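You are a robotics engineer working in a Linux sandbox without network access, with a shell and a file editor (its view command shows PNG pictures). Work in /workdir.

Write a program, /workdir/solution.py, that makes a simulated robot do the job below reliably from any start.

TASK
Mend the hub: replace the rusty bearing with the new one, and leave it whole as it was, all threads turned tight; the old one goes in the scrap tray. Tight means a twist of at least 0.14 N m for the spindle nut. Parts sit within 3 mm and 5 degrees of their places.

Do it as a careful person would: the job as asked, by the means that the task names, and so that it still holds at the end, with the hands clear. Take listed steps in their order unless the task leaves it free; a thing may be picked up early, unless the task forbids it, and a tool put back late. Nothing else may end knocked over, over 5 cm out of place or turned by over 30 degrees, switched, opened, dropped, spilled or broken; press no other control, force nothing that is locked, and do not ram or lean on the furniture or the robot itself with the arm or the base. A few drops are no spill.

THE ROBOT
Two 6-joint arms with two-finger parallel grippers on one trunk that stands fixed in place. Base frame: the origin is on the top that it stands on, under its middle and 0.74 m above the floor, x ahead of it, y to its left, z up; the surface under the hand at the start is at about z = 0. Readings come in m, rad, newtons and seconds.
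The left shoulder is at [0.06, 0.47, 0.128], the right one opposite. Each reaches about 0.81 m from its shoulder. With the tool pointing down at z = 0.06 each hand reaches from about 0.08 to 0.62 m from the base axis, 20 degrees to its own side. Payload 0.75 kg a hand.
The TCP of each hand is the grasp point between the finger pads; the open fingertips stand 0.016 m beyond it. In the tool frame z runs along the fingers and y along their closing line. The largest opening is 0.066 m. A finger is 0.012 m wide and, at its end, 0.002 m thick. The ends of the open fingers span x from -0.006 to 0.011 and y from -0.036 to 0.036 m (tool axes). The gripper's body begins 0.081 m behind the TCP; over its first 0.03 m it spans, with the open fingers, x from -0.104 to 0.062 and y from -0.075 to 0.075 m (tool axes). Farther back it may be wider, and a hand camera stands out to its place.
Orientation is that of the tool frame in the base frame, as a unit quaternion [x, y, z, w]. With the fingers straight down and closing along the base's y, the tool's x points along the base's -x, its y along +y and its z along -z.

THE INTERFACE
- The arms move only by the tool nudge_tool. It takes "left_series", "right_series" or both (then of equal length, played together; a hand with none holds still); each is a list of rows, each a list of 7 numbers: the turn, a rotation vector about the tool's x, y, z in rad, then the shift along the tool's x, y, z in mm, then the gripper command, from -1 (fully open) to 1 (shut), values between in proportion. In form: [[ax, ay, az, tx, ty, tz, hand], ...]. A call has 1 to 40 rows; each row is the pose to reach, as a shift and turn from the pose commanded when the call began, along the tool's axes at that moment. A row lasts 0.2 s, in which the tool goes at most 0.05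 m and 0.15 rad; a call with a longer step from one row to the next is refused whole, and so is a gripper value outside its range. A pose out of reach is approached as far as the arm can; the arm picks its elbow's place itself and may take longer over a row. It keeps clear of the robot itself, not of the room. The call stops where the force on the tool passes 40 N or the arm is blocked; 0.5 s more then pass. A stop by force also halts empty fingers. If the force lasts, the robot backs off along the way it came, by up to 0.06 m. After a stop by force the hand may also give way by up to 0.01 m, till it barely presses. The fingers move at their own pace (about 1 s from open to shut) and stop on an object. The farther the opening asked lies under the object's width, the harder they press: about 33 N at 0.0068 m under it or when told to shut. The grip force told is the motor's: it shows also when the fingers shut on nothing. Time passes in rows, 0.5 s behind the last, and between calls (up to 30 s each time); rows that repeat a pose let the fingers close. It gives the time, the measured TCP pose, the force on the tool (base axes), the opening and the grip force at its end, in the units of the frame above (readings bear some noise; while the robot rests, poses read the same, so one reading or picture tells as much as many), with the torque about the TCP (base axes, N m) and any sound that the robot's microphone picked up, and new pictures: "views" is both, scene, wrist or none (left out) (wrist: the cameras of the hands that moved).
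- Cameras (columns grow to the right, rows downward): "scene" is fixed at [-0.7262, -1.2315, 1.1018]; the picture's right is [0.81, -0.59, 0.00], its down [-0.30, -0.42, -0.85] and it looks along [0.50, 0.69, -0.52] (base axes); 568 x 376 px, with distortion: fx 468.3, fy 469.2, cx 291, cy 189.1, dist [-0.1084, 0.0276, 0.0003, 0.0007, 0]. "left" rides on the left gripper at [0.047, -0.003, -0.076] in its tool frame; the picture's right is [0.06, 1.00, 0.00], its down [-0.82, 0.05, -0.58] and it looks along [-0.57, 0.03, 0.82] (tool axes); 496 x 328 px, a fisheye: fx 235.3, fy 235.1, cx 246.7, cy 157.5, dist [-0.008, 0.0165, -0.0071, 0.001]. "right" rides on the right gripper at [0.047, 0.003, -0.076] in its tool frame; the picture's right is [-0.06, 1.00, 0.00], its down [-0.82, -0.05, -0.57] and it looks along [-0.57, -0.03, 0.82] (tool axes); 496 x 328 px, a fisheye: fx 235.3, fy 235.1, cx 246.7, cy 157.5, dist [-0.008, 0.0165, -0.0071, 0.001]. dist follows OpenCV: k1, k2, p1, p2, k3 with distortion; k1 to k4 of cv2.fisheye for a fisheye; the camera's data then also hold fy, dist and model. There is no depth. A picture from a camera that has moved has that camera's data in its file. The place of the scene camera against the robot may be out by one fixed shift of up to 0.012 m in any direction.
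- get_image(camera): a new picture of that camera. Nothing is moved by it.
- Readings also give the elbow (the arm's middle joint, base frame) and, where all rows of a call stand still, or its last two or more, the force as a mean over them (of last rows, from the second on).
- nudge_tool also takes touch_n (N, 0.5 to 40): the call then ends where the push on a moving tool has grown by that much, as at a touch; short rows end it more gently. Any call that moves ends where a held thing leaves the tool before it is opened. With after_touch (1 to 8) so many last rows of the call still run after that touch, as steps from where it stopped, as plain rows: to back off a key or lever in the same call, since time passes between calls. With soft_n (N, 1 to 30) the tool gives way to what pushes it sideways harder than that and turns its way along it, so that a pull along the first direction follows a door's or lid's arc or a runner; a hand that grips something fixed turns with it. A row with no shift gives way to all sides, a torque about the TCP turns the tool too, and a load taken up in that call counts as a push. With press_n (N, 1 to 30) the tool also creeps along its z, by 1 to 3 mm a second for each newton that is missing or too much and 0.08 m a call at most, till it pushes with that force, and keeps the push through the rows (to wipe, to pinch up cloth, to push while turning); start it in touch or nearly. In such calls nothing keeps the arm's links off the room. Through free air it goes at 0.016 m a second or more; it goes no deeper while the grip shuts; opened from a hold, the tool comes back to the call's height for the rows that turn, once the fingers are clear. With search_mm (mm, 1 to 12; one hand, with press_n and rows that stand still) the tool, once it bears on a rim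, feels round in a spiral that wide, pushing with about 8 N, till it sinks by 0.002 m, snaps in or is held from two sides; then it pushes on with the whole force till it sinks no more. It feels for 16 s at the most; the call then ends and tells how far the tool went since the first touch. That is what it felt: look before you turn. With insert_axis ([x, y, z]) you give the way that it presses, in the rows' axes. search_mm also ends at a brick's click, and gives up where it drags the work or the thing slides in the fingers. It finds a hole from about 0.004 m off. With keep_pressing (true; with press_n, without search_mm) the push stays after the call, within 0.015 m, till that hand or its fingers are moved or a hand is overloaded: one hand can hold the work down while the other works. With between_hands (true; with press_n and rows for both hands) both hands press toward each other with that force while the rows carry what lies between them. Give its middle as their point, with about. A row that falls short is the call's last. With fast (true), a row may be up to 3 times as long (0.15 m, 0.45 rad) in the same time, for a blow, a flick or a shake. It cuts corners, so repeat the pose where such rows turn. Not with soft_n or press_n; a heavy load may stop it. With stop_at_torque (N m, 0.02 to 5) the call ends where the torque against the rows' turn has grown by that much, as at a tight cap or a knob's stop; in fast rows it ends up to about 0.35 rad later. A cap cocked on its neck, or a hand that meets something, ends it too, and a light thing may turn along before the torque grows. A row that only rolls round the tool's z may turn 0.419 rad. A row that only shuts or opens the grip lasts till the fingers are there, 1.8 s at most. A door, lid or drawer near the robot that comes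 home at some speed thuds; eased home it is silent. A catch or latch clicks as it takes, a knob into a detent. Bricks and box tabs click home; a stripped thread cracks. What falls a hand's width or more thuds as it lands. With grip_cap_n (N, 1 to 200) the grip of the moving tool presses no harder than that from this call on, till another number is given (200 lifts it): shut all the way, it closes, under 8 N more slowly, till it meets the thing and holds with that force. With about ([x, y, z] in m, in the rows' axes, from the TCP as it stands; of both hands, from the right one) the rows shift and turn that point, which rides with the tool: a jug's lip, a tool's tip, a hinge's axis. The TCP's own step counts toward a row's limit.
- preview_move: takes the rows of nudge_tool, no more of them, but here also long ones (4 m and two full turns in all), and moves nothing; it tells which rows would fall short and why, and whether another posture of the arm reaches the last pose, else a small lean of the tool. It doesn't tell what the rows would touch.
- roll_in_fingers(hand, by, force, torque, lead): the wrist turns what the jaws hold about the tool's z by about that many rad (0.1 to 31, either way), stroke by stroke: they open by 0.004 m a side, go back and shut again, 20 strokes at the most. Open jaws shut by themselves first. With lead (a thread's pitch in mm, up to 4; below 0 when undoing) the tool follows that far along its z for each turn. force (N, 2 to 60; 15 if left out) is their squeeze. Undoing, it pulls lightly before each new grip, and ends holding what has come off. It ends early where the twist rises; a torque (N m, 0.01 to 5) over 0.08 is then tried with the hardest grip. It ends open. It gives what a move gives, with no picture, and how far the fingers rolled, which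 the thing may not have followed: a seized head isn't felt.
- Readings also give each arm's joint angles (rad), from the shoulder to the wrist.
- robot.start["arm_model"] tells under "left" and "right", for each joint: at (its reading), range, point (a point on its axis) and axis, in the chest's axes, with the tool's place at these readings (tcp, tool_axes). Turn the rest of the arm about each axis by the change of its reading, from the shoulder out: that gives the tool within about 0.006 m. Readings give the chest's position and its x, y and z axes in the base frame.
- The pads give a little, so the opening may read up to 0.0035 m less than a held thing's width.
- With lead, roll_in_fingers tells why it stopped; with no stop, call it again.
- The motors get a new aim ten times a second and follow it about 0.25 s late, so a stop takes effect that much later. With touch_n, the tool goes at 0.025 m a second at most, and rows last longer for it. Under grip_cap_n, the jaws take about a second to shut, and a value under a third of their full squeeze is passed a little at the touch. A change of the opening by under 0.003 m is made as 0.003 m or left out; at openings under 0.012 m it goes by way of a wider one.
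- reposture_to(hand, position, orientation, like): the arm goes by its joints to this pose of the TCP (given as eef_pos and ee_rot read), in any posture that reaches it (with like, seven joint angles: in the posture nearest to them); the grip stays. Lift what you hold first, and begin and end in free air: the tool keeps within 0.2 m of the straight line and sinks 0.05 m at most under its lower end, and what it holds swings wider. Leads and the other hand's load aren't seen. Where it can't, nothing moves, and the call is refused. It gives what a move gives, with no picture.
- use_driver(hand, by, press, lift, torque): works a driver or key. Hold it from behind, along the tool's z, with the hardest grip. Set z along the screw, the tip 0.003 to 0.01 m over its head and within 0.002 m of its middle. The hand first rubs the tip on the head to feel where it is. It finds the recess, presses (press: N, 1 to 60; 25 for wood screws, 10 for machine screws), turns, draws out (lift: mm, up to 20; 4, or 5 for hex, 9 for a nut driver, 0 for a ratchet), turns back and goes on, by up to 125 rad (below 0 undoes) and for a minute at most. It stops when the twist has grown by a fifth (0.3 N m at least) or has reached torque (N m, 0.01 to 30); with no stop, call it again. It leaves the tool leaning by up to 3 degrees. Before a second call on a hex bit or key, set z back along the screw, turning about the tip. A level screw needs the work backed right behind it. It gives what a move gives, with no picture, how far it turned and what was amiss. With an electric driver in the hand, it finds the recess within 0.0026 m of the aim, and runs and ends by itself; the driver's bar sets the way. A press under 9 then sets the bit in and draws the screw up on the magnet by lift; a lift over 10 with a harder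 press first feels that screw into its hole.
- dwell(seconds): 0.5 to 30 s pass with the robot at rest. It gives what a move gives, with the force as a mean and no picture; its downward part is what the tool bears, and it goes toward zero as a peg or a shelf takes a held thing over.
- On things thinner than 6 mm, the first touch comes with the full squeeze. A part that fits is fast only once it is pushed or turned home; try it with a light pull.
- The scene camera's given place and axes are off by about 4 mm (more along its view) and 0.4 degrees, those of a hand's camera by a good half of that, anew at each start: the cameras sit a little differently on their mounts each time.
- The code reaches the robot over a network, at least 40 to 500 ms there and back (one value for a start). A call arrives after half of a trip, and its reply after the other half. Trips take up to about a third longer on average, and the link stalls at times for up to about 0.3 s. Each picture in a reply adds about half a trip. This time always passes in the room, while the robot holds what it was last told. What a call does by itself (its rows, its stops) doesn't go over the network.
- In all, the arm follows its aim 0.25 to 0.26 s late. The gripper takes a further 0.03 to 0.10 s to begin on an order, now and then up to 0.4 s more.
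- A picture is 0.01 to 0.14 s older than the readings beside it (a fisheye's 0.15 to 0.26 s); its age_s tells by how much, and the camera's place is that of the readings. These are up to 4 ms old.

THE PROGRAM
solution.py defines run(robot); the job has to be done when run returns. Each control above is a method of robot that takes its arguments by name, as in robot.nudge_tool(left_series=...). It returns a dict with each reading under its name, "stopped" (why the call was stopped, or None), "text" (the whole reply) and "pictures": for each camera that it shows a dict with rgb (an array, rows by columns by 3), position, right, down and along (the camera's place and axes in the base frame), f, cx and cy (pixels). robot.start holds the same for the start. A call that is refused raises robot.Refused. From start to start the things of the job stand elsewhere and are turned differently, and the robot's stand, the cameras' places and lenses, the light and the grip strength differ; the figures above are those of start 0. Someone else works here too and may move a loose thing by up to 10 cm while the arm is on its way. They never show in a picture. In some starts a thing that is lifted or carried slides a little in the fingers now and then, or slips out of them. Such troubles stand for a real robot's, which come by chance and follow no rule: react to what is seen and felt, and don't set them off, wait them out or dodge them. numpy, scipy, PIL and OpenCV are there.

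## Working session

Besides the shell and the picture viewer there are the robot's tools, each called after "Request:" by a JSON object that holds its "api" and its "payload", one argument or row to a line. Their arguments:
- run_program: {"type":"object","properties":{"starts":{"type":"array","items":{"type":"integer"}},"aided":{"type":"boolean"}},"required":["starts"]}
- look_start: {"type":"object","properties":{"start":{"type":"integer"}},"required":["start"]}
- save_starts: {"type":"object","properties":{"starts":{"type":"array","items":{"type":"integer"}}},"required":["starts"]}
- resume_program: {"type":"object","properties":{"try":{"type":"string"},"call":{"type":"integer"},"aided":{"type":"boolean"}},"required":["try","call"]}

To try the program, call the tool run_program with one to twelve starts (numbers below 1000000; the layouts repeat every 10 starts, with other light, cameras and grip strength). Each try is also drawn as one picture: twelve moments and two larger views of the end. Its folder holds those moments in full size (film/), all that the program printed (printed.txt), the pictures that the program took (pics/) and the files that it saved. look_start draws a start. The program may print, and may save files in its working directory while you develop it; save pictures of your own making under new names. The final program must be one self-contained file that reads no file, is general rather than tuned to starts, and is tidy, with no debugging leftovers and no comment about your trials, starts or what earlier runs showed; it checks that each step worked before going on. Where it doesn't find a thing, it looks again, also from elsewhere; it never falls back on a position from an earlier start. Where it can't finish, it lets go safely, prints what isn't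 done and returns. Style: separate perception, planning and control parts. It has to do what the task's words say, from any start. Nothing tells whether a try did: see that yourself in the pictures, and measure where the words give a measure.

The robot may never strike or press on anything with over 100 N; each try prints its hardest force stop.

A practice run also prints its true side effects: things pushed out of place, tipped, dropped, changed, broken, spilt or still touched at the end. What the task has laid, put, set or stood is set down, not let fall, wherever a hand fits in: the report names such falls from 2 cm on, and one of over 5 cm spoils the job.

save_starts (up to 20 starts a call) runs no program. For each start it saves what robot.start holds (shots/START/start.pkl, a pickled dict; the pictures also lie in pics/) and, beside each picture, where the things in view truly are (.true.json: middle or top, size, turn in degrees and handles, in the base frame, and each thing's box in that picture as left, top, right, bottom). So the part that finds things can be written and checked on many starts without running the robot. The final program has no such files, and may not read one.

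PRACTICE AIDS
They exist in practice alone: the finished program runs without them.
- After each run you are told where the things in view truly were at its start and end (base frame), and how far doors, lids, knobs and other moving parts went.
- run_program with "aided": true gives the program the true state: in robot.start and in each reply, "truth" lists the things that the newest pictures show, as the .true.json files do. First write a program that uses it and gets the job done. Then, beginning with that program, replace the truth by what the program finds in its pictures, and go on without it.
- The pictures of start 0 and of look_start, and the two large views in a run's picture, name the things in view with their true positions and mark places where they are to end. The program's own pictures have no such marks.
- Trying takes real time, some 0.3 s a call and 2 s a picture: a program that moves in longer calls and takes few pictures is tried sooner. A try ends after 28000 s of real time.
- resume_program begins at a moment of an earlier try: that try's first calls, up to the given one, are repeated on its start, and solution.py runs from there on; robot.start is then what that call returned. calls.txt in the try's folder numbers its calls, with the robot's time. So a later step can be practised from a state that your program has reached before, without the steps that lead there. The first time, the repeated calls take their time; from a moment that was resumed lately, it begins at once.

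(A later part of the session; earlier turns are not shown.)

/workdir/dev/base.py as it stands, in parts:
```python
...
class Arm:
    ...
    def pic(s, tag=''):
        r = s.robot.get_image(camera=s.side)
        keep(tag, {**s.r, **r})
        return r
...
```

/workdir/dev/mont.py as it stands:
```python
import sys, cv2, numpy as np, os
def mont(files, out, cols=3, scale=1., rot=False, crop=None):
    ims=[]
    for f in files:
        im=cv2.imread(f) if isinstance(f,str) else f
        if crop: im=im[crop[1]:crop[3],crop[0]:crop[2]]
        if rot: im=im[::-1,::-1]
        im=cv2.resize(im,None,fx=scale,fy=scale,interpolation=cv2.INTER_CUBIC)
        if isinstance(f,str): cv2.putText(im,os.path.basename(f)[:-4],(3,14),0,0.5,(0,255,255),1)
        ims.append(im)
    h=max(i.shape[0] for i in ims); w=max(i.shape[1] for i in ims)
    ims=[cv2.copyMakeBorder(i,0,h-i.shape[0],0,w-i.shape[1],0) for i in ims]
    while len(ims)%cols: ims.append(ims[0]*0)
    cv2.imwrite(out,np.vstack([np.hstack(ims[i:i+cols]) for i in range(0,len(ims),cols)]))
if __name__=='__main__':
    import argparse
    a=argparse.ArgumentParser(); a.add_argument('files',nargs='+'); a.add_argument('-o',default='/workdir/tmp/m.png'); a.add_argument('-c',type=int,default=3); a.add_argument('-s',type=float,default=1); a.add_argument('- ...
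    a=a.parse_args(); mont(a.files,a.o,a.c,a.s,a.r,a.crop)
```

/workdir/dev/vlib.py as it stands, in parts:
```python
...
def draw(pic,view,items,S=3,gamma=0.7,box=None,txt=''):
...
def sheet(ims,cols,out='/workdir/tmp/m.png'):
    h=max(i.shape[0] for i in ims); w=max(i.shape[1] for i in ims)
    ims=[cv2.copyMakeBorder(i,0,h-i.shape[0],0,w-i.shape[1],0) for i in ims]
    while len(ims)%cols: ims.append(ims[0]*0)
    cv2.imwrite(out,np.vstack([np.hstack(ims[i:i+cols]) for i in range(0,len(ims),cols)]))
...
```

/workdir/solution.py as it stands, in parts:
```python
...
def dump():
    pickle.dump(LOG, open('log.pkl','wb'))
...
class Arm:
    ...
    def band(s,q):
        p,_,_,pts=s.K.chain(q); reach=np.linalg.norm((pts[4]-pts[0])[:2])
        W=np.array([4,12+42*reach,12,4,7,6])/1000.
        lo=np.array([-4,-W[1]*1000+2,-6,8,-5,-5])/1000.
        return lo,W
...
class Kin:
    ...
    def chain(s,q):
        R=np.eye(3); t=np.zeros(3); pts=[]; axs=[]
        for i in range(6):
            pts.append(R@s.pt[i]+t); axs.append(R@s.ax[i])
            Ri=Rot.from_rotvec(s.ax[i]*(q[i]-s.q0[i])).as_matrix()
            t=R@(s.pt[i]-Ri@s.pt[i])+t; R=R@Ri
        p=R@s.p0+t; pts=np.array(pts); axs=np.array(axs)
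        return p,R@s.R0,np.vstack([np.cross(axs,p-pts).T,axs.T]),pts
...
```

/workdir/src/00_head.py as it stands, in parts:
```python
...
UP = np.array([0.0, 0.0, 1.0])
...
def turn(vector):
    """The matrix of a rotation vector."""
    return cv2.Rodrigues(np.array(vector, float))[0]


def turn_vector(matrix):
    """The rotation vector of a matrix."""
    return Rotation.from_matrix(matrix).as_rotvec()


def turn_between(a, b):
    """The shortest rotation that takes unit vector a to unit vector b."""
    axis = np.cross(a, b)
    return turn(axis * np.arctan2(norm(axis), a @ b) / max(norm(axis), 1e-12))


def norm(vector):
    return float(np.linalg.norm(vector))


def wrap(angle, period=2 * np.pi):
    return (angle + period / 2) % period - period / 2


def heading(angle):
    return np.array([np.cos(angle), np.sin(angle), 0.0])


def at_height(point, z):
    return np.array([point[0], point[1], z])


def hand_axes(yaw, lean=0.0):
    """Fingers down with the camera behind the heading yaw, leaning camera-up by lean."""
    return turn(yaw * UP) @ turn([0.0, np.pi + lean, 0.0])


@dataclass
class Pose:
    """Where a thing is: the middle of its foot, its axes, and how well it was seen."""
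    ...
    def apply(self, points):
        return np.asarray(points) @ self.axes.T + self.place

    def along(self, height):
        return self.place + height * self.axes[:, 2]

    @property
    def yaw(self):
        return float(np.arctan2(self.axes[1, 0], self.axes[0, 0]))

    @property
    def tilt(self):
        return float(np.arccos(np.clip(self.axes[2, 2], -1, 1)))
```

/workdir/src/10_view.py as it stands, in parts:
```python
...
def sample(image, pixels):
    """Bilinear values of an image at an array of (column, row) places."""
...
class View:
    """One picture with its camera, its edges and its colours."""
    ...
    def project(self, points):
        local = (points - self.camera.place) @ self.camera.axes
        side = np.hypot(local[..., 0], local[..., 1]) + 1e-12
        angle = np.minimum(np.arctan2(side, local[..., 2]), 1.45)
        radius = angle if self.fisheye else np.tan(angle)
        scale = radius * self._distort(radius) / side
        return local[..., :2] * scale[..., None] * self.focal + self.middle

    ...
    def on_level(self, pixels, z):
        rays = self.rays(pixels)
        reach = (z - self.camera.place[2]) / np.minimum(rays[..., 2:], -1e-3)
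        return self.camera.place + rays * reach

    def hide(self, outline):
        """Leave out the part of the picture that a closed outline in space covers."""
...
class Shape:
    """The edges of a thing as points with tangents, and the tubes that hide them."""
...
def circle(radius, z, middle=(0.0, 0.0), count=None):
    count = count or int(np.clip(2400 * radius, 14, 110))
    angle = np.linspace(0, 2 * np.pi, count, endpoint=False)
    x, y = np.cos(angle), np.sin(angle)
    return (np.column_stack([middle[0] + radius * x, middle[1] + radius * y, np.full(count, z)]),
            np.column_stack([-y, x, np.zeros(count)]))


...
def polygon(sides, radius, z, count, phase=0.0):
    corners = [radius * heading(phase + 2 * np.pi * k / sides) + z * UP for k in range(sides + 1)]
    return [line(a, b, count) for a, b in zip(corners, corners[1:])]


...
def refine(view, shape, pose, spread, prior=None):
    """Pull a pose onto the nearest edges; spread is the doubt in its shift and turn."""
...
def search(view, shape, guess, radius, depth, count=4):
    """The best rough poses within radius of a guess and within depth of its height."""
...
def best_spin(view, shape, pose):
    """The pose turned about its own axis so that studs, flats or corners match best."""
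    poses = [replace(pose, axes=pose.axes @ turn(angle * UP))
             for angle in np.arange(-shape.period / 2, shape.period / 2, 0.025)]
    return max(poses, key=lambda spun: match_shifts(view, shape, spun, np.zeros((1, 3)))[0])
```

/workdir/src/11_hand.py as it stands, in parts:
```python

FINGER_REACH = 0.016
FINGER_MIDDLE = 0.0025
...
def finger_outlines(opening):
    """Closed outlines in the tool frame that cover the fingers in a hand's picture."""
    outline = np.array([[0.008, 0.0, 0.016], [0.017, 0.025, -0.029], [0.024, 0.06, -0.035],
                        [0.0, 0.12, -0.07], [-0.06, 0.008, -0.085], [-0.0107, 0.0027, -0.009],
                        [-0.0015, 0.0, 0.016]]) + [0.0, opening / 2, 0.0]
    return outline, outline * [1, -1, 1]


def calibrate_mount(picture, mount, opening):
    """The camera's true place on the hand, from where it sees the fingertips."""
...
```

```bash
cd /workdir; python3 - <<'E'
import re
s=open('src/00_head.py').read()
s=s.replace('''    def along(self, height):
        return self.place + height * self.axes[:, 2]
''','''    def along(self, height):
        return self.place + height * self.axes[:, 2]

    def shifted(self, shift):
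        return replace(self, place=self.place + shift)

    def carry(self, local):
        """The pose of a thing that is given in this frame."""
        return Pose(self.apply(local.place), self.axes @ local.axes, local.score)

    def local(self, other):
        """The pose of a thing in this frame."""
        return Pose((other.place - self.place) @ self.axes, self.axes.T @ other.axes, other.score)
''')
s=s.replace('''def at_height(point, z):''','''def bearing_of(vector):
    return float(np.arctan2(vector[1], vector[0]))


def apart(a, b):
    """The distance of two places, seen from above."""
    return norm((a - b)[:2])


def at_height(point, z):''')
s=s.replace('''@dataclass
class Pose:''','''def hand_yaw(axes):
    return bearing_of(axes[:, 1]) - np.pi / 2


@dataclass
class Pose:''')
s=s.replace("        return float(np.arctan2(self.axes[1, 0], self.axes[0, 0]))","        return bearing_of(self.axes[:, 0])")
open('src/00_head.py','w').write(s)
E
cat > src/12_parts.py <<'E'


@dataclass(frozen=True, eq=False)
class Part:
    """A part of the hub: its look, its size, its seat and how the jaws take it."""
    name: str
    shape: Shape
    radius: float
    height: float
    seat: float
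    width: float = 0.0
    grip: float = 0.0


SPINDLE_TOP = 0.124
SPINDLE_TUBES = ((0.0, 0.008, 0.0, 0.120),)
PLATE_HALF = 0.0692
STUD_CIRCLE = 0.051


def plate_outlines():
    bolts = [circle(0.0057, 0.0129, (0.0572 * x, 0.0572 * y)) for x in (-1, 1) for y in (-1, 1)]
    return polygon(4, PLATE_HALF * np.sqrt(2), 0.0067, 30, np.pi / 4) + bolts


def stud_outlines():
    return [circle(0.0051, 0.0583, STUD_CIRCLE * heading(k * np.pi / 2)[:2]) for k in range(4)]


def ring(outer, bore, height):
    return circle(outer, height, count=46), circle(bore, height, count=30)


def with_tubes(shape, tubes, seat=0.0):
    """A shape at its seat among other things, whose tubes hide some of it."""
    lowered = tuple((inner, outer, foot - seat, top - seat) for inner, outer, foot, top in tubes)
    return replace(shape, tubes=shape.tubes + lowered)


BEARING_SHAPE = Shape.of(*ring(0.0188, 0.014, 0.016), circle(0.0229, 0.001),
                         tubes=[(0.014, 0.0185, 0.0, 0.016)])
HUB_TUBES = [(0.0226, 0.026, 0.032, 0.072)]
HUB_RINGS = circle(0.063, 0.032), circle(0.030, 0.032), *ring(0.0265, 0.0226, 0.072)

CAP = Part("cap", Shape.of(circle(0.0255, 0.008), circle(0.0223, 0.0103), circle(0.0178, 0.035),
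                           tubes=[(0.0, 0.0215, 0.0, 0.028), (0.0, 0.016, 0.0, 0.0349)]),
           0.0255, 0.035, 0.107, 0.0435, 0.011)
NUT = Part("nut", Shape.of(*polygon(6, 0.0162, 0.0165, 7), *polygon(6, 0.0156, 0.0, 5),
                           circle(0.0096, 0.016, count=28),
                           tubes=[(0.0096, 0.0138, 0.0, 0.0165)], period=np.pi / 3),
           0.0162, 0.016, 0.110, 0.0276, 0.0055)
WASHER = Part("washer", Shape.of(*ring(0.0165, 0.0092, 0.003)), 0.0165, 0.003, 0.106, 0.0305)
OUTER = Part("outer bearing", Shape.of(*ring(0.0191, 0.0105, 0.016)), 0.0191, 0.016, 0.090, 0.0365, 0.007)
HUB = Part("hub", Shape.of(*HUB_RINGS, *stud_outlines(), tubes=HUB_TUBES, period=np.pi / 2),
           0.063, 0.072, 0.040, 0.011, 0.046)
SPACER = Part("spacer", Shape.of(*ring(0.0125, 0.0099, 0.029), circle(0.0124, 0.0, count=36),
                                 tubes=[(0.0099, 0.0122, 0.0, 0.029)]),
              0.0125, 0.029, 0.061, 0.0234, 0.012)
RUSTY = Part("rusty bearing", BEARING_SHAPE, 0.0229, 0.016, 0.045, 0.0438, -0.003)
FRESH = Part("new bearing", BEARING_SHAPE, 0.0229, 0.016, 0.045, 0.0438, 0.0)

BARE_FIXTURE = Shape.of(*plate_outlines(), circle(0.008, SPINDLE_TOP, count=24),
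                        tubes=[(0.0, 0.022, 0.0, 0.045), *SPINDLE_TUBES], period=np.pi / 2)
PLATE_UNDER_HUB = Shape.of(*plate_outlines(), tubes=[(0.0, 0.064, 0.062, 0.072), (0.0, 0.027, 0.0, 0.14)],
                           period=np.pi / 2)
E
cat > src/30_arm.py <<'E'


# ----------------------------------------------------------------- control

JOINTS = [0, 1, 3, 4, 5, 6]
FULL_OPENING = 0.066


class Trouble(Exception):
    """A step did not work."""


class Chain:
    """The kinematics of one arm."""

    def __init__(self, model, chest):
        self.zero = np.array(model["at"])[JOINTS]
        self.points = chest.apply(np.array(model["point"])[JOINTS])
        axes = np.array(model["axis"])[JOINTS] @ chest.axes.T
        self.axes = axes / np.linalg.norm(axes, axis=1, keepdims=True)
        self.tool = chest.carry(Pose(np.array(model["tcp"]),
                                     Rotation.from_matrix(np.transpose(model["tool_axes"])).as_matrix()))
        self.shoulder = self.points[1]

    def forward(self, angles):
        """The tool's pose and its Jacobian."""
        link, points, axes = Pose(np.zeros(3)), [], []
        for point, axis, angle in zip(self.points, self.axes, angles - self.zero):
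            points.append(link.apply(point))
            axes.append(link.axes @ axis)
            spin = turn(axis * angle)
            link = link.carry(Pose(point - spin @ point, spin))
        tool = link.carry(self.tool)
        return tool, np.vstack([np.cross(axes, tool.place - points).T, np.transpose(axes)])

    def inverse(self, pose, angles):
        for _ in range(40):
            tool, jacobian = self.forward(angles)
            error = np.r_[pose.place - tool.place, turn_vector(pose.axes @ tool.axes.T)]
            if norm(error) < 1e-6:
                break
            step = np.linalg.solve(jacobian.T @ jacobian + 1e-6 * np.eye(6), jacobian.T @ error)
            angles = angles + step * min(1.0, 0.3 / np.abs(step).max())
        return angles

    def facing(self, place):
        """The heading from the shoulder to a place: there the wrist is at mid roll."""
        return bearing_of(place - self.shoulder)

    def unwound(self, pose):
        facing = self.facing(pose.along(-WRIST_BEHIND))
        return facing + wrap(hand_yaw(pose.axes) - facing)

    def between(self, start, end, step, spin=0.11):
        """Poses on the straight way from start to end, the wrist rolling within its range."""
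        yaws = self.unwound(start), self.unwound(end)
        first, last = (turn(-yaw * UP) @ pose.axes for yaw, pose in zip(yaws, (start, end)))
        lean, shift = turn_vector(last @ first.T), end.place - start.place
        count = int(np.ceil(max(norm(shift) / step, np.hypot(yaws[1] - yaws[0], norm(lean)) / spin, 1)))
        return lambda steps=count: [
            Pose(start.place + t * shift, turn((yaws[0] + t * (yaws[1] - yaws[0])) * UP) @ turn(t * lean) @ first)
            for t in np.arange(1, steps + 1) / steps]


class Arm:
    """One arm. Its joints stick within a band round their command, which it leads them by."""

    def __init__(self, robot, side):
        self.robot, self.side = robot, side
        start = robot.start
        self.chain = Chain(start["arm_model"][side],
                           Pose(np.array(start["chest position"]), np.transpose(start["chest axes"])))
        self.tilts = {}
        self.edge = np.full(6, 0.5)
        self.jaw = -1.0
        self.read(start)
        self.anchor()
        self.mount = calibrate_mount(start["pictures"][side],
                                     self.reading.local(View(start["pictures"][side]).camera), self.opening)

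    def read(self, reply):
        self.reply = reply
        self.reading = Pose(np.array(reply[self.side + "_eef_pos"], float),
                            Rotation.from_quat(reply[self.side + "_ee_rot"]).as_matrix())
        angles = np.array(reply[self.side + "_joint angles"], float)[JOINTS]
        self.angles = self.chain.inverse(self.reading, angles)
        self.opening = reply[self.side + "_gripper_width"]
        self.force = np.array(reply[self.side + "_contact_force"], float)
        self.torque = np.array(reply[self.side + "_torque"], float)

    # The hand truly leans some degrees from its reading, much the same all round the shoulder.

    def _tilt(self, pose):
        leaning = bool(pose.axes[2, 2] > -0.96)
        tilt = self.tilts.get(leaning, self.tilts.get(not leaning, np.zeros(3)))
        return turn(turn(self.chain.facing(pose.place) * UP) @ tilt), leaning

    @property
    def pose(self):
        """The hand's pose with its known tilt put right."""
        return Pose(self.reading.place, self._tilt(self.reading)[0] @ self.reading.axes)

    def level(self, upright):
        """Learn the tilt from the pose in which the camera saw an upright thing."""
        known, leaning = self._tilt(self.reading)
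        fix = turn_between(upright.axes[:, 2], UP)
        self.tilts[leaning] = turn(-self.chain.facing(self.reading.place) * UP) @ turn_vector(fix @ known)
        return Pose(self.reading.place + fix @ (upright.place - self.reading.place),
                    fix @ upright.axes, upright.score)

    def _led(self, angles):
        """The command that holds the joints at these angles, each at its edge of the band."""
        reach = apart(self.chain.forward(angles)[0].along(-WRIST_BEHIND), self.chain.shoulder)
        width = np.array([4, 12 + 42 * reach, 12, 4, 7, 6]) * 1e-3
        low = np.array([-4, -10 - 42 * reach, -6, 8, -5, -5]) * 1e-3
        return self.chain.forward(angles + low + self.edge * width)[0]

    def anchor(self):
        """Take the hand to stand free where it is read."""
        self.planned = self.angles
        self.command = self._led(self.angles)
        self.aim = self.pose

    def route(self, goal, step):
        self.aim = goal
        return self.chain.between(self.chain.forward(self.planned)[0],
                                  Pose(goal.place, self._tilt(goal)[0].T @ goal.axes), step)

    def commands_along(self, poses):
        commands, angles = [], self.planned
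        for pose in poses:
            angles = self.chain.inverse(pose, angles)
            moving = np.abs(angles - self.planned) > 0.0012
            self.edge = np.where(moving, angles > self.planned, self.edge)
            self.planned = np.where(moving, angles, self.planned)
            commands.append(self._led(self.planned))
        return commands

    def rows_for(self, commands):
        steps = [self.command.local(command) for command in commands]
        self.command = commands[-1]
        return [[*turn_vector(step.axes).tolist(), *(1000 * step.place).tolist(), self.jaw] for step in steps]

    def call(self, rows, **options):
        self.read(self.robot.nudge_tool(**{self.side + "_series": rows}, **options))
        if self.reply["stopped"]:
            self.edge = np.full(6, 0.5)
            self.anchor()
        return not self.reply["stopped"]

    def lead(self, goal, step=0.03):
        """Carry the command on to a goal, whether or not the hand has followed so far."""
        return lead_together({self: goal}, step)

    def move(self, goal, step=0.03):
        self.anchor()
        if not self.lead(goal, step):
            raise Trouble(f"the {self.side} arm was stopped on its way: {self.reply['stopped']}")

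    def settle(self, goal, within=0.0008, step=0.03):
        """Move, and move again till the hand is read at the goal."""
        for _ in range(6):
            self.move(goal, step)
            off = goal.local(self.pose)
            if norm(off.place) < within and norm(turn_vector(off.axes)) < 9 * within:
                break

    def ease(self):
        """Take the strain off a hand that bears on something."""
        ease_together([self])

    def set_jaws(self, opening):
        self.jaw = float(np.clip(1 - 2 * opening / FULL_OPENING, -1, 1))

    def jaws(self, opening):
        self.set_jaws(opening)
        self.call([[0.0] * 6 + [self.jaw]] * 2)

    def lower(self, z, step=0.004):
        """Go straight down to a height; True if the hand comes to bear on something before."""
        return lower_together([self], self.aim.place[2] - z, step)

    def roll(self, angle, **options):
        """Turn the wrist alone, anticlockwise from above."""
        count = int(np.ceil(abs(angle) / 0.4))
        rows = [[0.0, 0.0, -angle * min(k, count) / count, 0.0, 0.0, 0.0, self.jaw] for k in range(1, count + 3)]
        done = self.call(rows, **options)
        self.edge[5] = angle > 0
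        self.anchor()
        return done

    def look(self):
        picture = self.robot.get_image(camera=self.side)["pictures"][self.side]
        view = View(picture, self.pose.carry(self.mount))
        for outline in finger_outlines(self.opening):
            view.hide(self.pose.apply(outline))
        return view


def play(commands):
    """Send equally long lists of commands to the arms; False if they were stopped."""
    arms = list(commands)
    for first in range(0, len(commands[arms[0]]), 38):
        series = {}
        for arm in arms:
            rows = arm.rows_for(commands[arm][first:first + 38])
            series[arm.side + "_series"] = rows + rows[-1:] * 2
        reply = arms[0].robot.nudge_tool(**series)
        for arm in arms:
            arm.read(reply)
            if reply["stopped"]:
                arm.edge = np.full(6, 0.5)
                arm.anchor()
        if reply["stopped"]:
            return False
    return True


def lead_together(goals, step):
    routes = {arm: arm.route(goal, step) for arm, goal in goals.items()}
    count = max(len(route()) for route in routes.values())
    return play({arm: arm.commands_along(route(count)) for arm, route in routes.items()})


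def ease_together(arms):
    commands = {}
    for arm in arms:
        arm.edge, arm.planned, arm.aim = np.full(6, 0.5), arm.angles, arm.pose
        commands[arm] = arm.chain.between(arm.command, arm._led(arm.angles), 0.01)(4)
    play(commands)


def lower_together(arms, depth, step):
    """Go down by a depth in steps; True as soon as the hands lag and the force has grown."""
    least_lag = least_force = np.inf
    for _ in range(int(np.ceil(depth / step))):
        if not lead_together({arm: arm.aim.shifted(-step * UP) for arm in arms}, 0.003):
            return True
        lag = np.mean([arm.reading.place[2] - arm.aim.place[2] for arm in arms])
        force = np.mean([arm.force[2] for arm in arms])
        if lag - least_lag > 0.003 and force - least_force > 3.5:
            return True
        least_lag, least_force = min(least_lag + 0.0004, lag), min(least_force + 0.5, force)
    return False
E
sed -i 's/^FINGER_REACH = 0.016/WRIST_BEHIND = 0.2\nFINGER_REACH = 0.016/' src/11_hand.py
cat > dev/s1.py <<'E'
import pickle
def run(robot):
    arms=[Arm(robot,s) for s in('left','right')]; out=[]
    def stance(a,x,y,z):
        sg=1 if a.side=='left' else -1
        return Pose(np.array([x,sg*y,z]),hand_axes(sg*1.4,0.49))
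    def snap(a,tag):
        r=robot.get_image(camera=a.side); out.append(dict(tag=tag,side=a.side,pic=r['pictures'][a.side],pose=a.pose,mount=a.mount,w=a.opening,truth=r.get('truth')))
        print(tag,a.side,a.pose.place.round(4),a.angles.round(2),a.force)
    lead_together({a:Pose(at_height(a.pose.place,max(a.pose.place[2],.32)),a.pose.axes) for a in arms},.03)
    lead_together({a:stance(a,.2,.33,.32) for a in arms},.03)
    for a in arms: snap(a,'outer')
    for a in arms:
        a.move(stance(a,.15,.13,.32)); snap(a,'inner')
        a.move(stance(a,.15,.06,.2)); snap(a,'close')
        a.move(stance(a,.2,.33,.32))
    pickle.dump([{k:(vars(v) if isinstance(v,Pose) else v) for k,v in o.items()} for o in out],open('views.pkl','wb'))
E
cat src/*.py dev/s1.py > solution.py; python3 -c "import solution"
```

```text
(no output)
```

Request:
{"api": "run_program", "payload": {
  "starts": [0,1,2,3,7,8],
  "aided": true
}}

```text
start 0: the program ran to its end; ended at 24 s after 14 calls; force stops 0; side effects: none; picture: runs/030_start0/film.png
truly, at the start (base frame, m): new bearing middle [0.151, -0.19, 0.008], turned 143.0 degrees; four-stud hub middle [0.14, 0.05, 0.076], turned -90.0 degrees; red grease cap middle [0.14, 0.05, 0.125], turned -90.0 degrees; scrap tray top [0.054, 0.26, 0.004], turned -103.0 degrees; hub leaflet middle [0.447, 0.123, 0.133], turned -99.0 degrees; scrap tray middle [0.054, 0.26, 0.014], turned -103.0 degrees
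truly, at the end (base frame, m): new bearing middle [0.151, -0.19, 0.008], turned 143.0 degrees; four-stud hub middle [0.14, 0.05, 0.076], turned -90.0 degrees; red grease cap middle [0.14, 0.05, 0.125], turned -90.0 degrees; scrap tray top [0.054, 0.26, 0.004], turned -103.0 degrees; scrap tray middle [0.054, 0.26, 0.014], turned -103.0 degrees; hub leaflet middle [0.447, 0.123, 0.133], turned -99.0 degrees
outer left [0.2005 0.33   0.3197] [ 0.3  -0.61  1.88  0.5   1.78  1.82] [ 5.3 -2.3  7.9]
outer right [ 0.2008 -0.3304  0.3178] [ 0.3  -0.61  1.89  0.49  1.77  1.82] [ 7.2 -0.2  7.5]
inner left [0.1495 0.1288 0.3157] [ 1.17 -0.27  1.64  0.26  1.36  2.58] [-3.   9.  -6.5]
close left [0.1517 0.0607 0.2022] [ 1.24 -0.07  1.81  0.27  0.98  2.54] [ 1.  -0.8  6.1]
inner right [ 0.1484 -0.1305  0.3172] [ 1.17 -0.27  1.64  0.26  1.37  2.57] [-3.3 -8.5 -5.3]
close right [ 0.1523 -0.0599  0.2007] [ 1.24 -0.06  1.82  0.28  0.97  2.53] [0.1 0.8 4.5]

start 1: the program ran to its end; ended at 21 s after 14 calls; force stops 0; side effects: none; picture: runs/030_start1/film.png
truly, at the start (base frame, m): new bearing middle [0.027, -0.176, 0.008], turned -72.0 degrees; four-stud hub middle [0.14, -0.05, 0.076], turned -90.0 degrees; red grease cap middle [0.14, -0.05, 0.125], turned -90.0 degrees; scrap tray top [0.164, 0.168, 0.004], turned -91.0 degrees; hub leaflet middle [0.416, 0.058, 0.133], turned -98.0 degrees; scrap tray middle [0.164, 0.168, 0.014], turned -91.0 degrees
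truly, at the end (base frame, m): new bearing middle [0.027, -0.176, 0.008], turned -72.0 degrees; four-stud hub middle [0.14, -0.05, 0.076], turned -90.0 degrees; red grease cap middle [0.14, -0.05, 0.125], turned -90.0 degrees; scrap tray top [0.164, 0.168, 0.004], turned -91.0 degrees; scrap tray middle [0.164, 0.168, 0.014], turned -91.0 degrees; hub leaflet middle [0.416, 0.058, 0.133], turned -98.0 degrees
outer left [0.1992 0.3317 0.3225] [ 0.29 -0.63  1.88  0.49  1.77  1.81] [ 5.2 -2.1  5.4]
outer right [ 0.1987 -0.3293  0.3218] [ 0.3  -0.62  1.88  0.49  1.77  1.83] [4.5 2.9 6.2]
inner left [0.1459 0.1341 0.3091] [ 1.16 -0.28  1.67  0.28  1.37  2.56] [-1.5  8.4 -5.8]
close left [0.1523 0.0588 0.2014] [ 1.25 -0.06  1.81  0.27  0.97  2.54] [ 0.4 -0.2  5.1]
inner right [ 0.1494 -0.132   0.3138] [ 1.16 -0.28  1.65  0.27  1.37  2.56] [-2.9 -7.9 -6.5]
close right [ 0.1538 -0.0586  0.2014] [ 1.24 -0.06  1.81  0.27  0.97  2.53] [0.8 0.5 4.9]

start 2: the program ran to its end; ended at 23 s after 14 calls; force stops 0; side effects: none; picture: runs/030_start2/film.png
truly, at the start (base frame, m): new bearing middle [0.181, 0.196, 0.008], turned 2.0 degrees; four-stud hub middle [0.16, 0.05, 0.076], turned 90.0 degrees; red grease cap middle [0.16, 0.05, 0.125], turned 90.0 degrees; scrap tray top [0.132, -0.114, 0.004], turned 97.0 degrees
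truly, at the end (base frame, m): new bearing middle [0.181, 0.196, 0.008], turned 2.0 degrees; four-stud hub middle [0.16, 0.05, 0.076], turned 90.0 degrees; red grease cap middle [0.16, 0.05, 0.125], turned 90.0 degrees; scrap tray top [0.132, -0.114, 0.004], turned 97.0 degrees; scrap tray middle [0.132, -0.114, 0.014], turned 97.0 degrees
outer left [0.1996 0.3285 0.3205] [ 0.3  -0.61  1.88  0.5   1.77  1.82] [ 6.4 -2.1  7.5]
outer right [ 0.2005 -0.3306  0.319 ] [ 0.29 -0.61  1.89  0.5   1.77  1.82] [6.4 1.4 6.9]
inner left [0.153  0.1309 0.3158] [ 1.16 -0.27  1.64  0.27  1.38  2.56] [-3.3  7.7 -6.2]
close left [0.1504 0.0609 0.2007] [ 1.25 -0.07  1.83  0.27  0.96  2.54] [ 0.4 -0.9  5.8]
inner right [ 0.1499 -0.1311  0.3157] [ 1.16 -0.27  1.64  0.27  1.37  2.57] [-1.9 -9.  -6.9]
close right [ 0.1528 -0.0592  0.2001] [ 1.24 -0.06  1.81  0.28  0.97  2.53] [0.7 0.5 5.2]

start 3: the program ran to its end; ended at 26 s after 14 calls; force stops 0; side effects: none; picture: runs/030_start3/film.png
truly, at the start (base frame, m): new bearing middle [0.212, 0.185, 0.008], turned 31.0 degrees; four-stud hub middle [0.16, 0.05, 0.076], turned 90.0 degrees; red grease cap middle [0.16, 0.05, 0.125], turned 90.0 degrees; scrap tray top [0.024, -0.187, 0.004], turned 101.0 degrees; scrap tray middle [0.024, -0.187, 0.014], turned 101.0 degrees
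truly, at the end (base frame, m): new bearing middle [0.212, 0.185, 0.008], turned 31.0 degrees; four-stud hub middle [0.16, 0.05, 0.076], turned 90.0 degrees; red grease cap middle [0.16, 0.05, 0.125], turned 90.0 degrees; scrap tray top [0.024, -0.187, 0.004], turned 101.0 degrees; scrap tray middle [0.024, -0.187, 0.014], turned 101.0 degrees
outer left [0.2008 0.3297 0.3198] [ 0.29 -0.61  1.88  0.5   1.77  1.81] [ 7.1 -3.4  7.2]
outer right [ 0.1971 -0.3301  0.3225] [ 0.3  -0.63  1.89  0.5   1.77  1.83] [5.1 4.2 5.9]
inner left [0.1501 0.1306 0.3146] [ 1.17 -0.27  1.65  0.26  1.36  2.57] [-2.3  9.8 -6.3]
close left [0.1527 0.0592 0.2027] [ 1.24 -0.06  1.8   0.27  0.98  2.54] [ 1.6 -1.   5.6]
inner right [ 0.1495 -0.1306  0.3153] [ 1.16 -0.27  1.65  0.27  1.37  2.56] [-1.3 -8.7 -5.9]
close right [ 0.1525 -0.0604  0.2   ] [ 1.24 -0.06  1.82  0.28  0.97  2.53] [0.9 1.4 5.1]

start 7: the program ran to its end; ended at 24 s after 14 calls; force stops 0; side effects: none; picture: runs/030_start7/film.png
truly, at the start (base frame, m): new bearing middle [0.247, -0.062, 0.008], turned 151.0 degrees; four-stud hub middle [0.14, 0.05, 0.076], turned -90.0 degrees; red grease cap middle [0.14, 0.05, 0.125], turned -90.0 degrees; scrap tray top [0.178, 0.32, 0.004], turned -70.0 degrees; scrap tray middle [0.178, 0.32, 0.014], turned -70.0 degrees; hub leaflet middle [0.427, 0.148, 0.133], turned -85.0 degrees
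truly, at the end (base frame, m): new bearing middle [0.247, -0.062, 0.008], turned 151.0 degrees; four-stud hub middle [0.14, 0.05, 0.076], turned -90.0 degrees; red grease cap middle [0.14, 0.05, 0.125], turned -90.0 degrees; scrap tray top [0.178, 0.32, 0.004], turned -70.0 degrees; scrap tray middle [0.178, 0.32, 0.014], turned -70.0 degrees; hub leaflet middle [0.427, 0.148, 0.133], turned -85.0 degrees
outer left [0.1999 0.3306 0.3191] [ 0.29 -0.62  1.89  0.49  1.77  1.82] [ 7.5 -1.3  7.6]
outer right [ 0.1997 -0.3298  0.3207] [ 0.3  -0.61  1.88  0.5   1.78  1.83] [ 5.4 -0.6  8.7]
inner left [0.1512 0.1322 0.3167] [ 1.16 -0.27  1.64  0.26  1.38  2.56] [-3.4  8.2 -7.8]
close left [0.1483 0.0589 0.1996] [ 1.25 -0.06  1.82  0.27  0.97  2.55] [ 2.1 -1.5  5.2]
inner right [ 0.1502 -0.1309  0.3141] [ 1.16 -0.27  1.65  0.27  1.37  2.56] [-1.6 -8.9 -6.8]
close right [ 0.1505 -0.0624  0.1989] [ 1.25 -0.07  1.83  0.27  0.96  2.54] [1.1 2.5 6.3]

start 8: the program ran to its end; ended at 25 s after 14 calls; force stops 0; side effects: none; picture: runs/030_start8/film.png
truly, at the start (base frame, m): new bearing middle [0.133, -0.157, 0.008], turned -139.0 degrees; four-stud hub middle [0.14, 0.05, 0.076], turned -90.0 degrees; red grease cap middle [0.14, 0.05, 0.125], turned -90.0 degrees; scrap tray top [0.139, 0.296, 0.004], turned -63.0 degrees; scrap tray middle [0.139, 0.296, 0.014], turned -63.0 degrees; hub leaflet middle [0.398, 0.047, 0.133], turned -101.0 degrees
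truly, at the end (base frame, m): new bearing middle [0.133, -0.157, 0.008], turned -139.0 degrees; four-stud hub middle [0.14, 0.05, 0.076], turned -90.0 degrees; red grease cap middle [0.14, 0.05, 0.125], turned -90.0 degrees; scrap tray top [0.139, 0.296, 0.004], turned -63.0 degrees; scrap tray middle [0.139, 0.296, 0.014], turned -63.0 degrees; hub leaflet middle [0.398, 0.047, 0.133], turned -101.0 degrees
outer left [0.2004 0.3298 0.3193] [ 0.3  -0.61  1.89  0.5   1.77  1.82] [ 6.8 -2.5  8.2]
outer right [ 0.2007 -0.3299  0.3199] [ 0.3  -0.61  1.88  0.5   1.78  1.83] [ 6.5 -0.5  7.1]
inner left [0.1507 0.1321 0.3154] [ 1.16 -0.27  1.64  0.27  1.37  2.56] [-2.6  9.  -7.3]
close left [0.152  0.0589 0.2025] [ 1.25 -0.06  1.81  0.27  0.97  2.54] [ 0.4 -1.6  5.3]
inner right [ 0.1484 -0.1319  0.3149] [ 1.17 -0.28  1.66  0.26  1.36  2.57] [-2.3 -8.3 -7.7]
close right [ 0.1509 -0.0594  0.2017] [ 1.24 -0.06  1.81  0.28  0.97  2.54] [0.2 0.8 5.6]
```

```bash
cd /workdir; python3 dev/mont.py $(for s in 0 2; do ls runs/030_start$s/pics/*.png | grep -v 000_; done) -c 4 -s 0.7
```

```text
(no output)
```

View /workdir/tmp/m.png

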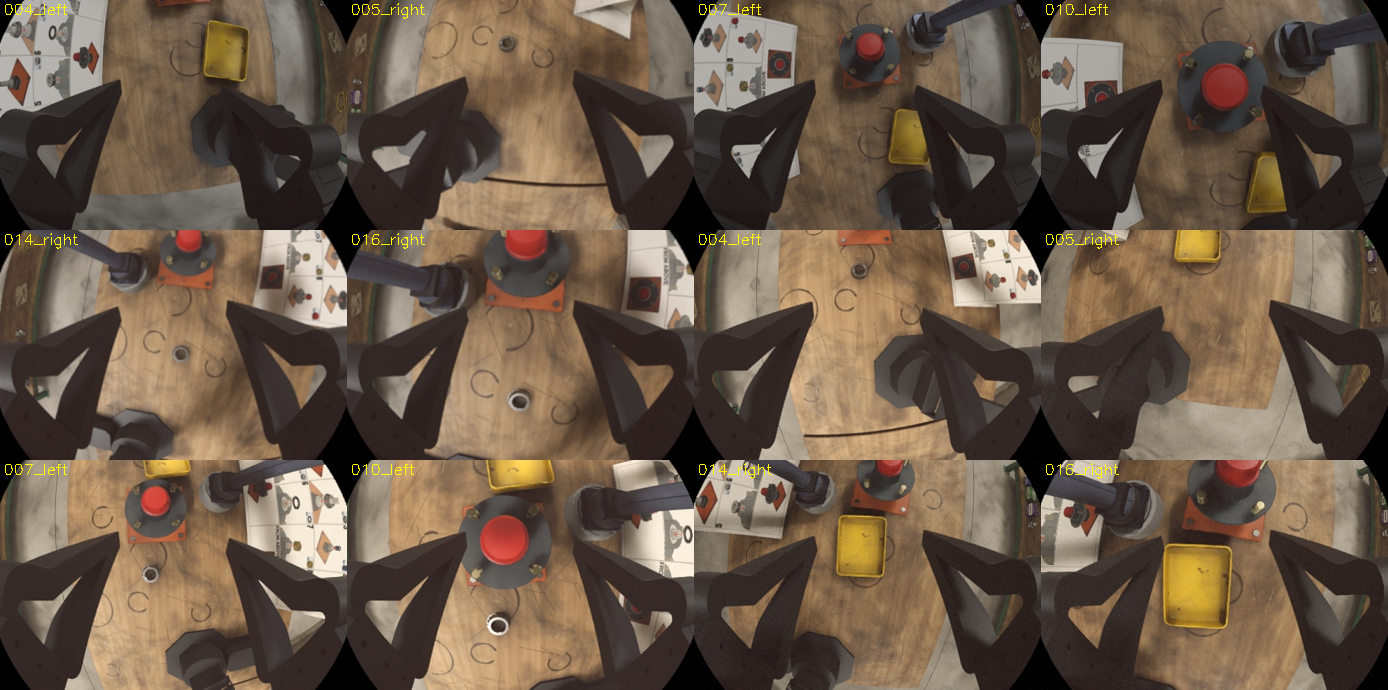

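```bash
cd /workdir; cat > src/13_find.py <<'E'


def fit(view, shape, guess, radius, depth, lean=0.01):
    """The best pose of a shape within radius of a guess and within depth of its height."""
    spread = np.r_[[2 * radius] * 2, max(depth, 0.0005) / 2, lean, lean, 0.2 if shape.period else 0.0]
    spins = np.arange(0, shape.period, 0.13) if shape.period else [0.0]
    rough = [pose for spin in spins
             for pose in search(view, shape, replace(guess, axes=guess.axes @ turn(spin * UP)), radius, depth)]
    rough = sorted(rough, key=lambda pose: -pose.score)[:4]
    return max((refine(view, shape, pose, spread, replace(pose, place=guess.place)) for pose in rough),
               key=lambda pose: pose.score)


def fit_hub(view, guess, radius, depth, capped=False, lean=0.05):
    """The hub by its rims, or with its cap on by flange and cap; then by its studs as well."""
    rims, tubes = HUB_RINGS, HUB_TUBES
    if capped:
        lift = CAP.seat - HUB.seat
        rims = *HUB_RINGS[:2], (CAP.shape.points + lift * UP, CAP.shape.tangents)
        tubes = [(0.0, 0.026, 0.032, 0.072), (0.0, 0.0215, 0.0, 0.028 + lift)]
    whole = Shape.of(*rims, *stud_outlines(), tubes=tubes, period=np.pi / 2)
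    pose = fit(view, Shape.of(*rims, tubes=tubes), guess, radius, depth, lean)
    spread = np.r_[[0.004] * 3, lean, lean, 0.1]
    return refine(view, whole, refine(view, whole, best_spin(view, whole, pose), spread), spread)


def blobs(mask, least):
    """The pixels of each patch of a mask that has some size, the largest first."""
    count, labels, stats, _ = cv2.connectedComponentsWithStats(mask.astype(np.uint8))
    order = sorted(range(1, count), key=lambda k: -stats[k, cv2.CC_STAT_AREA])
    return [np.argwhere(labels == k)[:, ::-1] for k in order if stats[k, cv2.CC_STAT_AREA] >= least]


def find_capped_hub(view):
    """The hub under the red patch that looks most like it."""
    red = (view.chroma[..., 0] > 0.55) & (view.chroma[..., 1] < 0.4 * view.chroma[..., 0]) & (view.usable > 0)
    best = Pose(np.zeros(3))
    for pixels in blobs(red, 150)[:3]:
        guess = Pose(at_height(view.on_level(pixels.mean(axis=0), CAP.seat + 0.025), HUB.seat))
        best = max(best, fit_hub(view, guess, 0.02, 0.015, capped=True), key=lambda pose: pose.score)
    return best
E
cat >> dev/vlib.py <<'E'
def survey_views(run):
    out=[]
    for o in pickle.load(open(f'/workdir/runs/{run}/views.pkl','rb')):
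        t=Pose(**o['pose']); v=View(o['pic'],t.carry(Pose(**o['mount'])))
        for ol in finger_outlines(o['w']): v.hide(t.apply(ol))
        v.tool=t; v.pic=o['pic']; v.side=o['side']; v.tag=o['tag']; v.truth={x['name']:x for x in o['truth'] or [] if 'centre' in x}; out.append(v)
    return out
E
cat > tmp/g1.py <<'E'
exec(open('/workdir/dev/vlib.py').read())
import time
ims=[]
for s in (0,1,2,3,7,8):
    for v in survey_views(f'030_start{s}'):
        if v.tag=='outer': continue
        t=time.time(); q=find_capped_hub(v); c=v.truth['four-stud hub']['centre']
        print(s,v.side,v.tag,'score %.2f'%q.score,((q.place-[*c[:2],.04])*1000).round(1),np.degrees(turn_vector(turn_between(q.axes[:,2],UP))).round(1),round(np.degrees(q.yaw)%90),'%.1fs'%(time.time()-t))
        if v.tag=='inner': ims.append(draw(v.pic,v,[(HUB.shape,q)],S=1.5,box=150,txt=f'{s}{v.side}'))
sheet(ims,6)
E
python3 tmp/g1.py
```

```text
0 left inner score 0.54 [-15.7  -6.    3.7] [ 0.3 -0.7  0. ] 45 0.2s
0 left close score 0.66 [-9.  -1.8  3.9] [ 1.2 -3.1  0. ] 48 0.4s
0 right inner score 0.51 [ 14.9 -18.7 -16. ] [2.  1.4 0. ] 48 0.2s
0 right close score 0.59 [  7.4 -11.8 -12. ] [2.3 1.5 0. ] 48 0.4s
1 left inner score 0.00 [-140.   50.  -40.] [0. 0. 0.] 0 0.0s
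1 left close score 0.53 [-2.6 -7.2  4.3] [2.5 0.6 0. ] 43 0.6s
1 right inner score 0.54 [ 7.8  2.4 -3.6] [-0.9  1.3  0. ] 43 0.2s
1 right close score 0.55 [ 5.3  1.4 -1.4] [-0.3  1.5  0. ] 48 0.4s
2 left inner score 0.61 [ 11.3 -12.2   0.3] [1.9 3.8 0. ] 43 0.2s
2 left close score 0.61 [ 7.4 -8.7  0.3] [1.4 3.9 0. ] 43 0.4s
2 right inner score 0.60 [ -0.5 -11.1  -2.8] [ 0.2 -2.4  0. ] 43 0.2s
2 right close score 0.63 [ 0.3 -6.7 -2.3] [ 0.4 -2.5  0. ] 42 0.3s
3 left inner score 0.58 [ 9.8  4.2 -3.9] [0.1 2.3 0. ] 43 0.1s
3 left close score 0.64 [ 8.7  3.7 -0.5] [-0.5  2.2  0. ] 43 0.3s
3 right inner score 0.56 [-13.4   6.6   9.8] [-2.6 -1.4  0. ] 47 0.1s
3 right close score 0.61 [-6.5  4.5  8.7] [-2.7 -1.4  0. ] 46 0.3s
7 left inner score 0.58 [ 1.5  0.6 -1.6] [0.4 0.4 0. ] 44 0.1s
7 left close score 0.56 [ 0.  -0.1  0.6] [0.1 0.1 0. ] 46 0.3s
7 right inner score 0.51 [  1.5 -15.8 -10.7] [1.3 0.3 0. ] 47 0.1s
7 right close score 0.54 [  2.  -11.3  -7.9] [1.4 0.4 0. ] 49 0.5s
8 left inner score 0.57 [  5.8 -14.7   2.1] [2.5 2.8 0. ] 42 0.1s
8 left close score 0.57 [  3.  -11.3   2.2] [2.1 2.8 0. ] 43 0.4s
8 right inner score 0.52 [  3.6 -20.5 -13.2] [ 2.5 -0.1  0. ] 48 0.1s
8 right close score 0.57 [  3.1 -13.9 -10.8] [ 2.5 -0.1  0. ] 47 0.3s
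```

View /workdir/tmp/m.png

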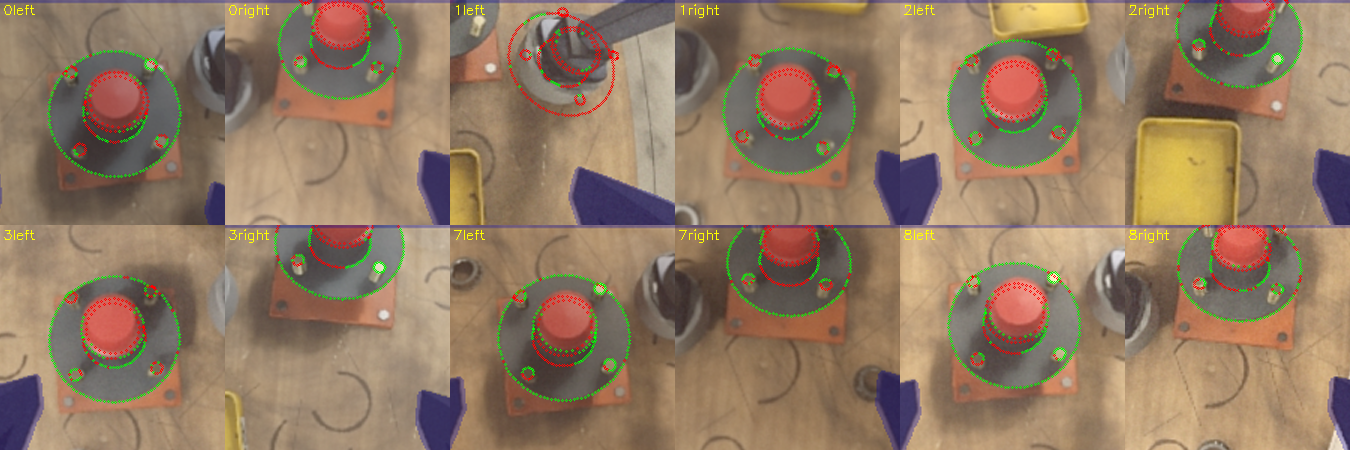

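```bash
cd /workdir; cat > tmp/g2.py <<'E'
exec(open('/workdir/dev/vlib.py').read())
C=.005
xs=np.arange(-.25,.55,C); ys=np.arange(-.5,.5,C)
G=np.stack(np.meshgrid(xs,ys,[0.],indexing='ij'),-1)[:,:,0]
ims=[]
for s in (0,1,2,3,7,8):
    V=survey_views(f'030_start{s}')
    for side in('left','right'):
        c=[v for v in V if v.side==side and v.tag=='close'][0]; q=find_capped_hub(c); F=turn_between(q.axes[:,2],UP)
        sh=np.array([*c.truth['four-stud hub']['centre'][:2],.04])-(c.tool.place+F@(q.place-c.tool.place))
        for v in V:
            if v.side==side: v.camera=Pose(v.tool.place+sh+F@(v.camera.place-v.tool.place),F@v.camera.axes)
    free=np.zeros(G.shape[:2],int); yellow=free.copy(); seen=free.copy(); col=np.zeros(G.shape)
    for v in V:
        if v.tag=='close': continue
        px=v.project(G); u=(sample(v.usable,px)>.99); ch=sample(v.chroma,px); b=sample(v.bright,px)
        near=u&(np.linalg.norm((G-v.camera.place)[...,:2],axis=-1)<.22)
        ref=np.median(ch[near],axis=0); br=np.median(b[near]); d=ch-ref
        wood=u&(np.abs(d[...,0])<.13)&(np.abs(d[...,1])<.16)&(b>.4*br)
        print(s,v.side,v.tag,ref,round(br),'sd',d[wood].std(0), 'yellow',np.median(d[u&(d[...,1]>.45)],axis=0) if (u&(d[...,1]>.45)).sum()>50 else '')
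        free+=wood; seen+=u; yellow+=u&(d[...,1]>.45)
        col+=u[...,None]*sample(v.pic['rgb'].astype(np.float32),px)
    a=(col/np.maximum(seen,1)[...,None])[...,::-1].astype(np.uint8)
    m=np.zeros_like(a); m[free>0]=(90,160,90); m[(free>0)&(free<seen)]=(60,110,60); m[(free==0)&(seen>0)]=(40,40,160); m[yellow>0]=(0,255,255)
    ims+=[cv2.resize(x[::-1,::-1],None,fx=1.6,fy=1.6) for x in(a,m)]
sheet(ims,4)
E
python3 tmp/g2.py
```

```text
0 left outer [0.1898 0.2554] 92 sd [0.024  0.0377] yellow [0.0198 0.6297]
0 right outer [0.2158 0.2848] 107 sd [0.0298 0.0351] yellow 
0 left inner [0.192  0.2408] 83 sd [0.0286 0.0424] yellow [0.0342 0.6601]
0 right inner [0.2107 0.2652] 118 sd [0.034  0.0482] yellow 
1 left outer [0.2356 0.3517] 119 sd [0.0242 0.0408] yellow [-0.0154  0.5431]
1 right outer [0.2369 0.3459] 95 sd [0.0296 0.0325] yellow 
1 left inner [0.2423 0.3325] 97 sd [0.0262 0.0442] yellow [0.0022 0.7018]
1 right inner [0.2296 0.3126] 97 sd [0.0402 0.0561] yellow 
2 left outer [0.2068 0.3111] 138 sd [0.0326 0.0401] yellow 
2 right outer [0.2257 0.3068] 114 sd [0.0305 0.0444] yellow [-0.0114  0.6115]
2 left inner [0.2209 0.2985] 123 sd [0.03   0.0422] yellow [-0.0056  0.5457]
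2 right inner [0.2311 0.3029] 102 sd [0.0323 0.0431] yellow [-0.0011  0.683 ]
3 left outer [0.1969 0.2953] 135 sd [0.0353 0.0467] yellow 
3 right outer [0.183 0.26 ] 117 sd [0.0307 0.0421] yellow [0.0107 0.766 ]
3 left inner [0.2136 0.281 ] 114 sd [0.0363 0.0492] yellow 
3 right inner [0.1935 0.2545] 111 sd [0.0311 0.0399] yellow [0.0112 0.7415]
7 left outer [0.2856 0.3715] 99 sd [0.0273 0.0401] yellow [-0.0075  0.6603]
7 right outer [0.2754 0.3733] 109 sd [0.0263 0.0297] yellow 
7 left inner [0.2922 0.357 ] 85 sd [0.0296 0.0454] yellow [-0.011   0.6354]
7 right inner [0.2828 0.362 ] 85 sd [0.0355 0.0494] yellow 
8 left outer [0.2351 0.3462] 128 sd [0.0293 0.0412] yellow [-0.0087  0.6141]
8 right outer [0.2428 0.3658] 120 sd [0.0279 0.0324] yellow 
8 left inner [0.2395 0.33  ] 121 sd [0.029  0.0421] yellow [0.0064 0.6623]
8 right inner [0.2421 0.3503] 124 sd [0.0372 0.0529] yellow 
```

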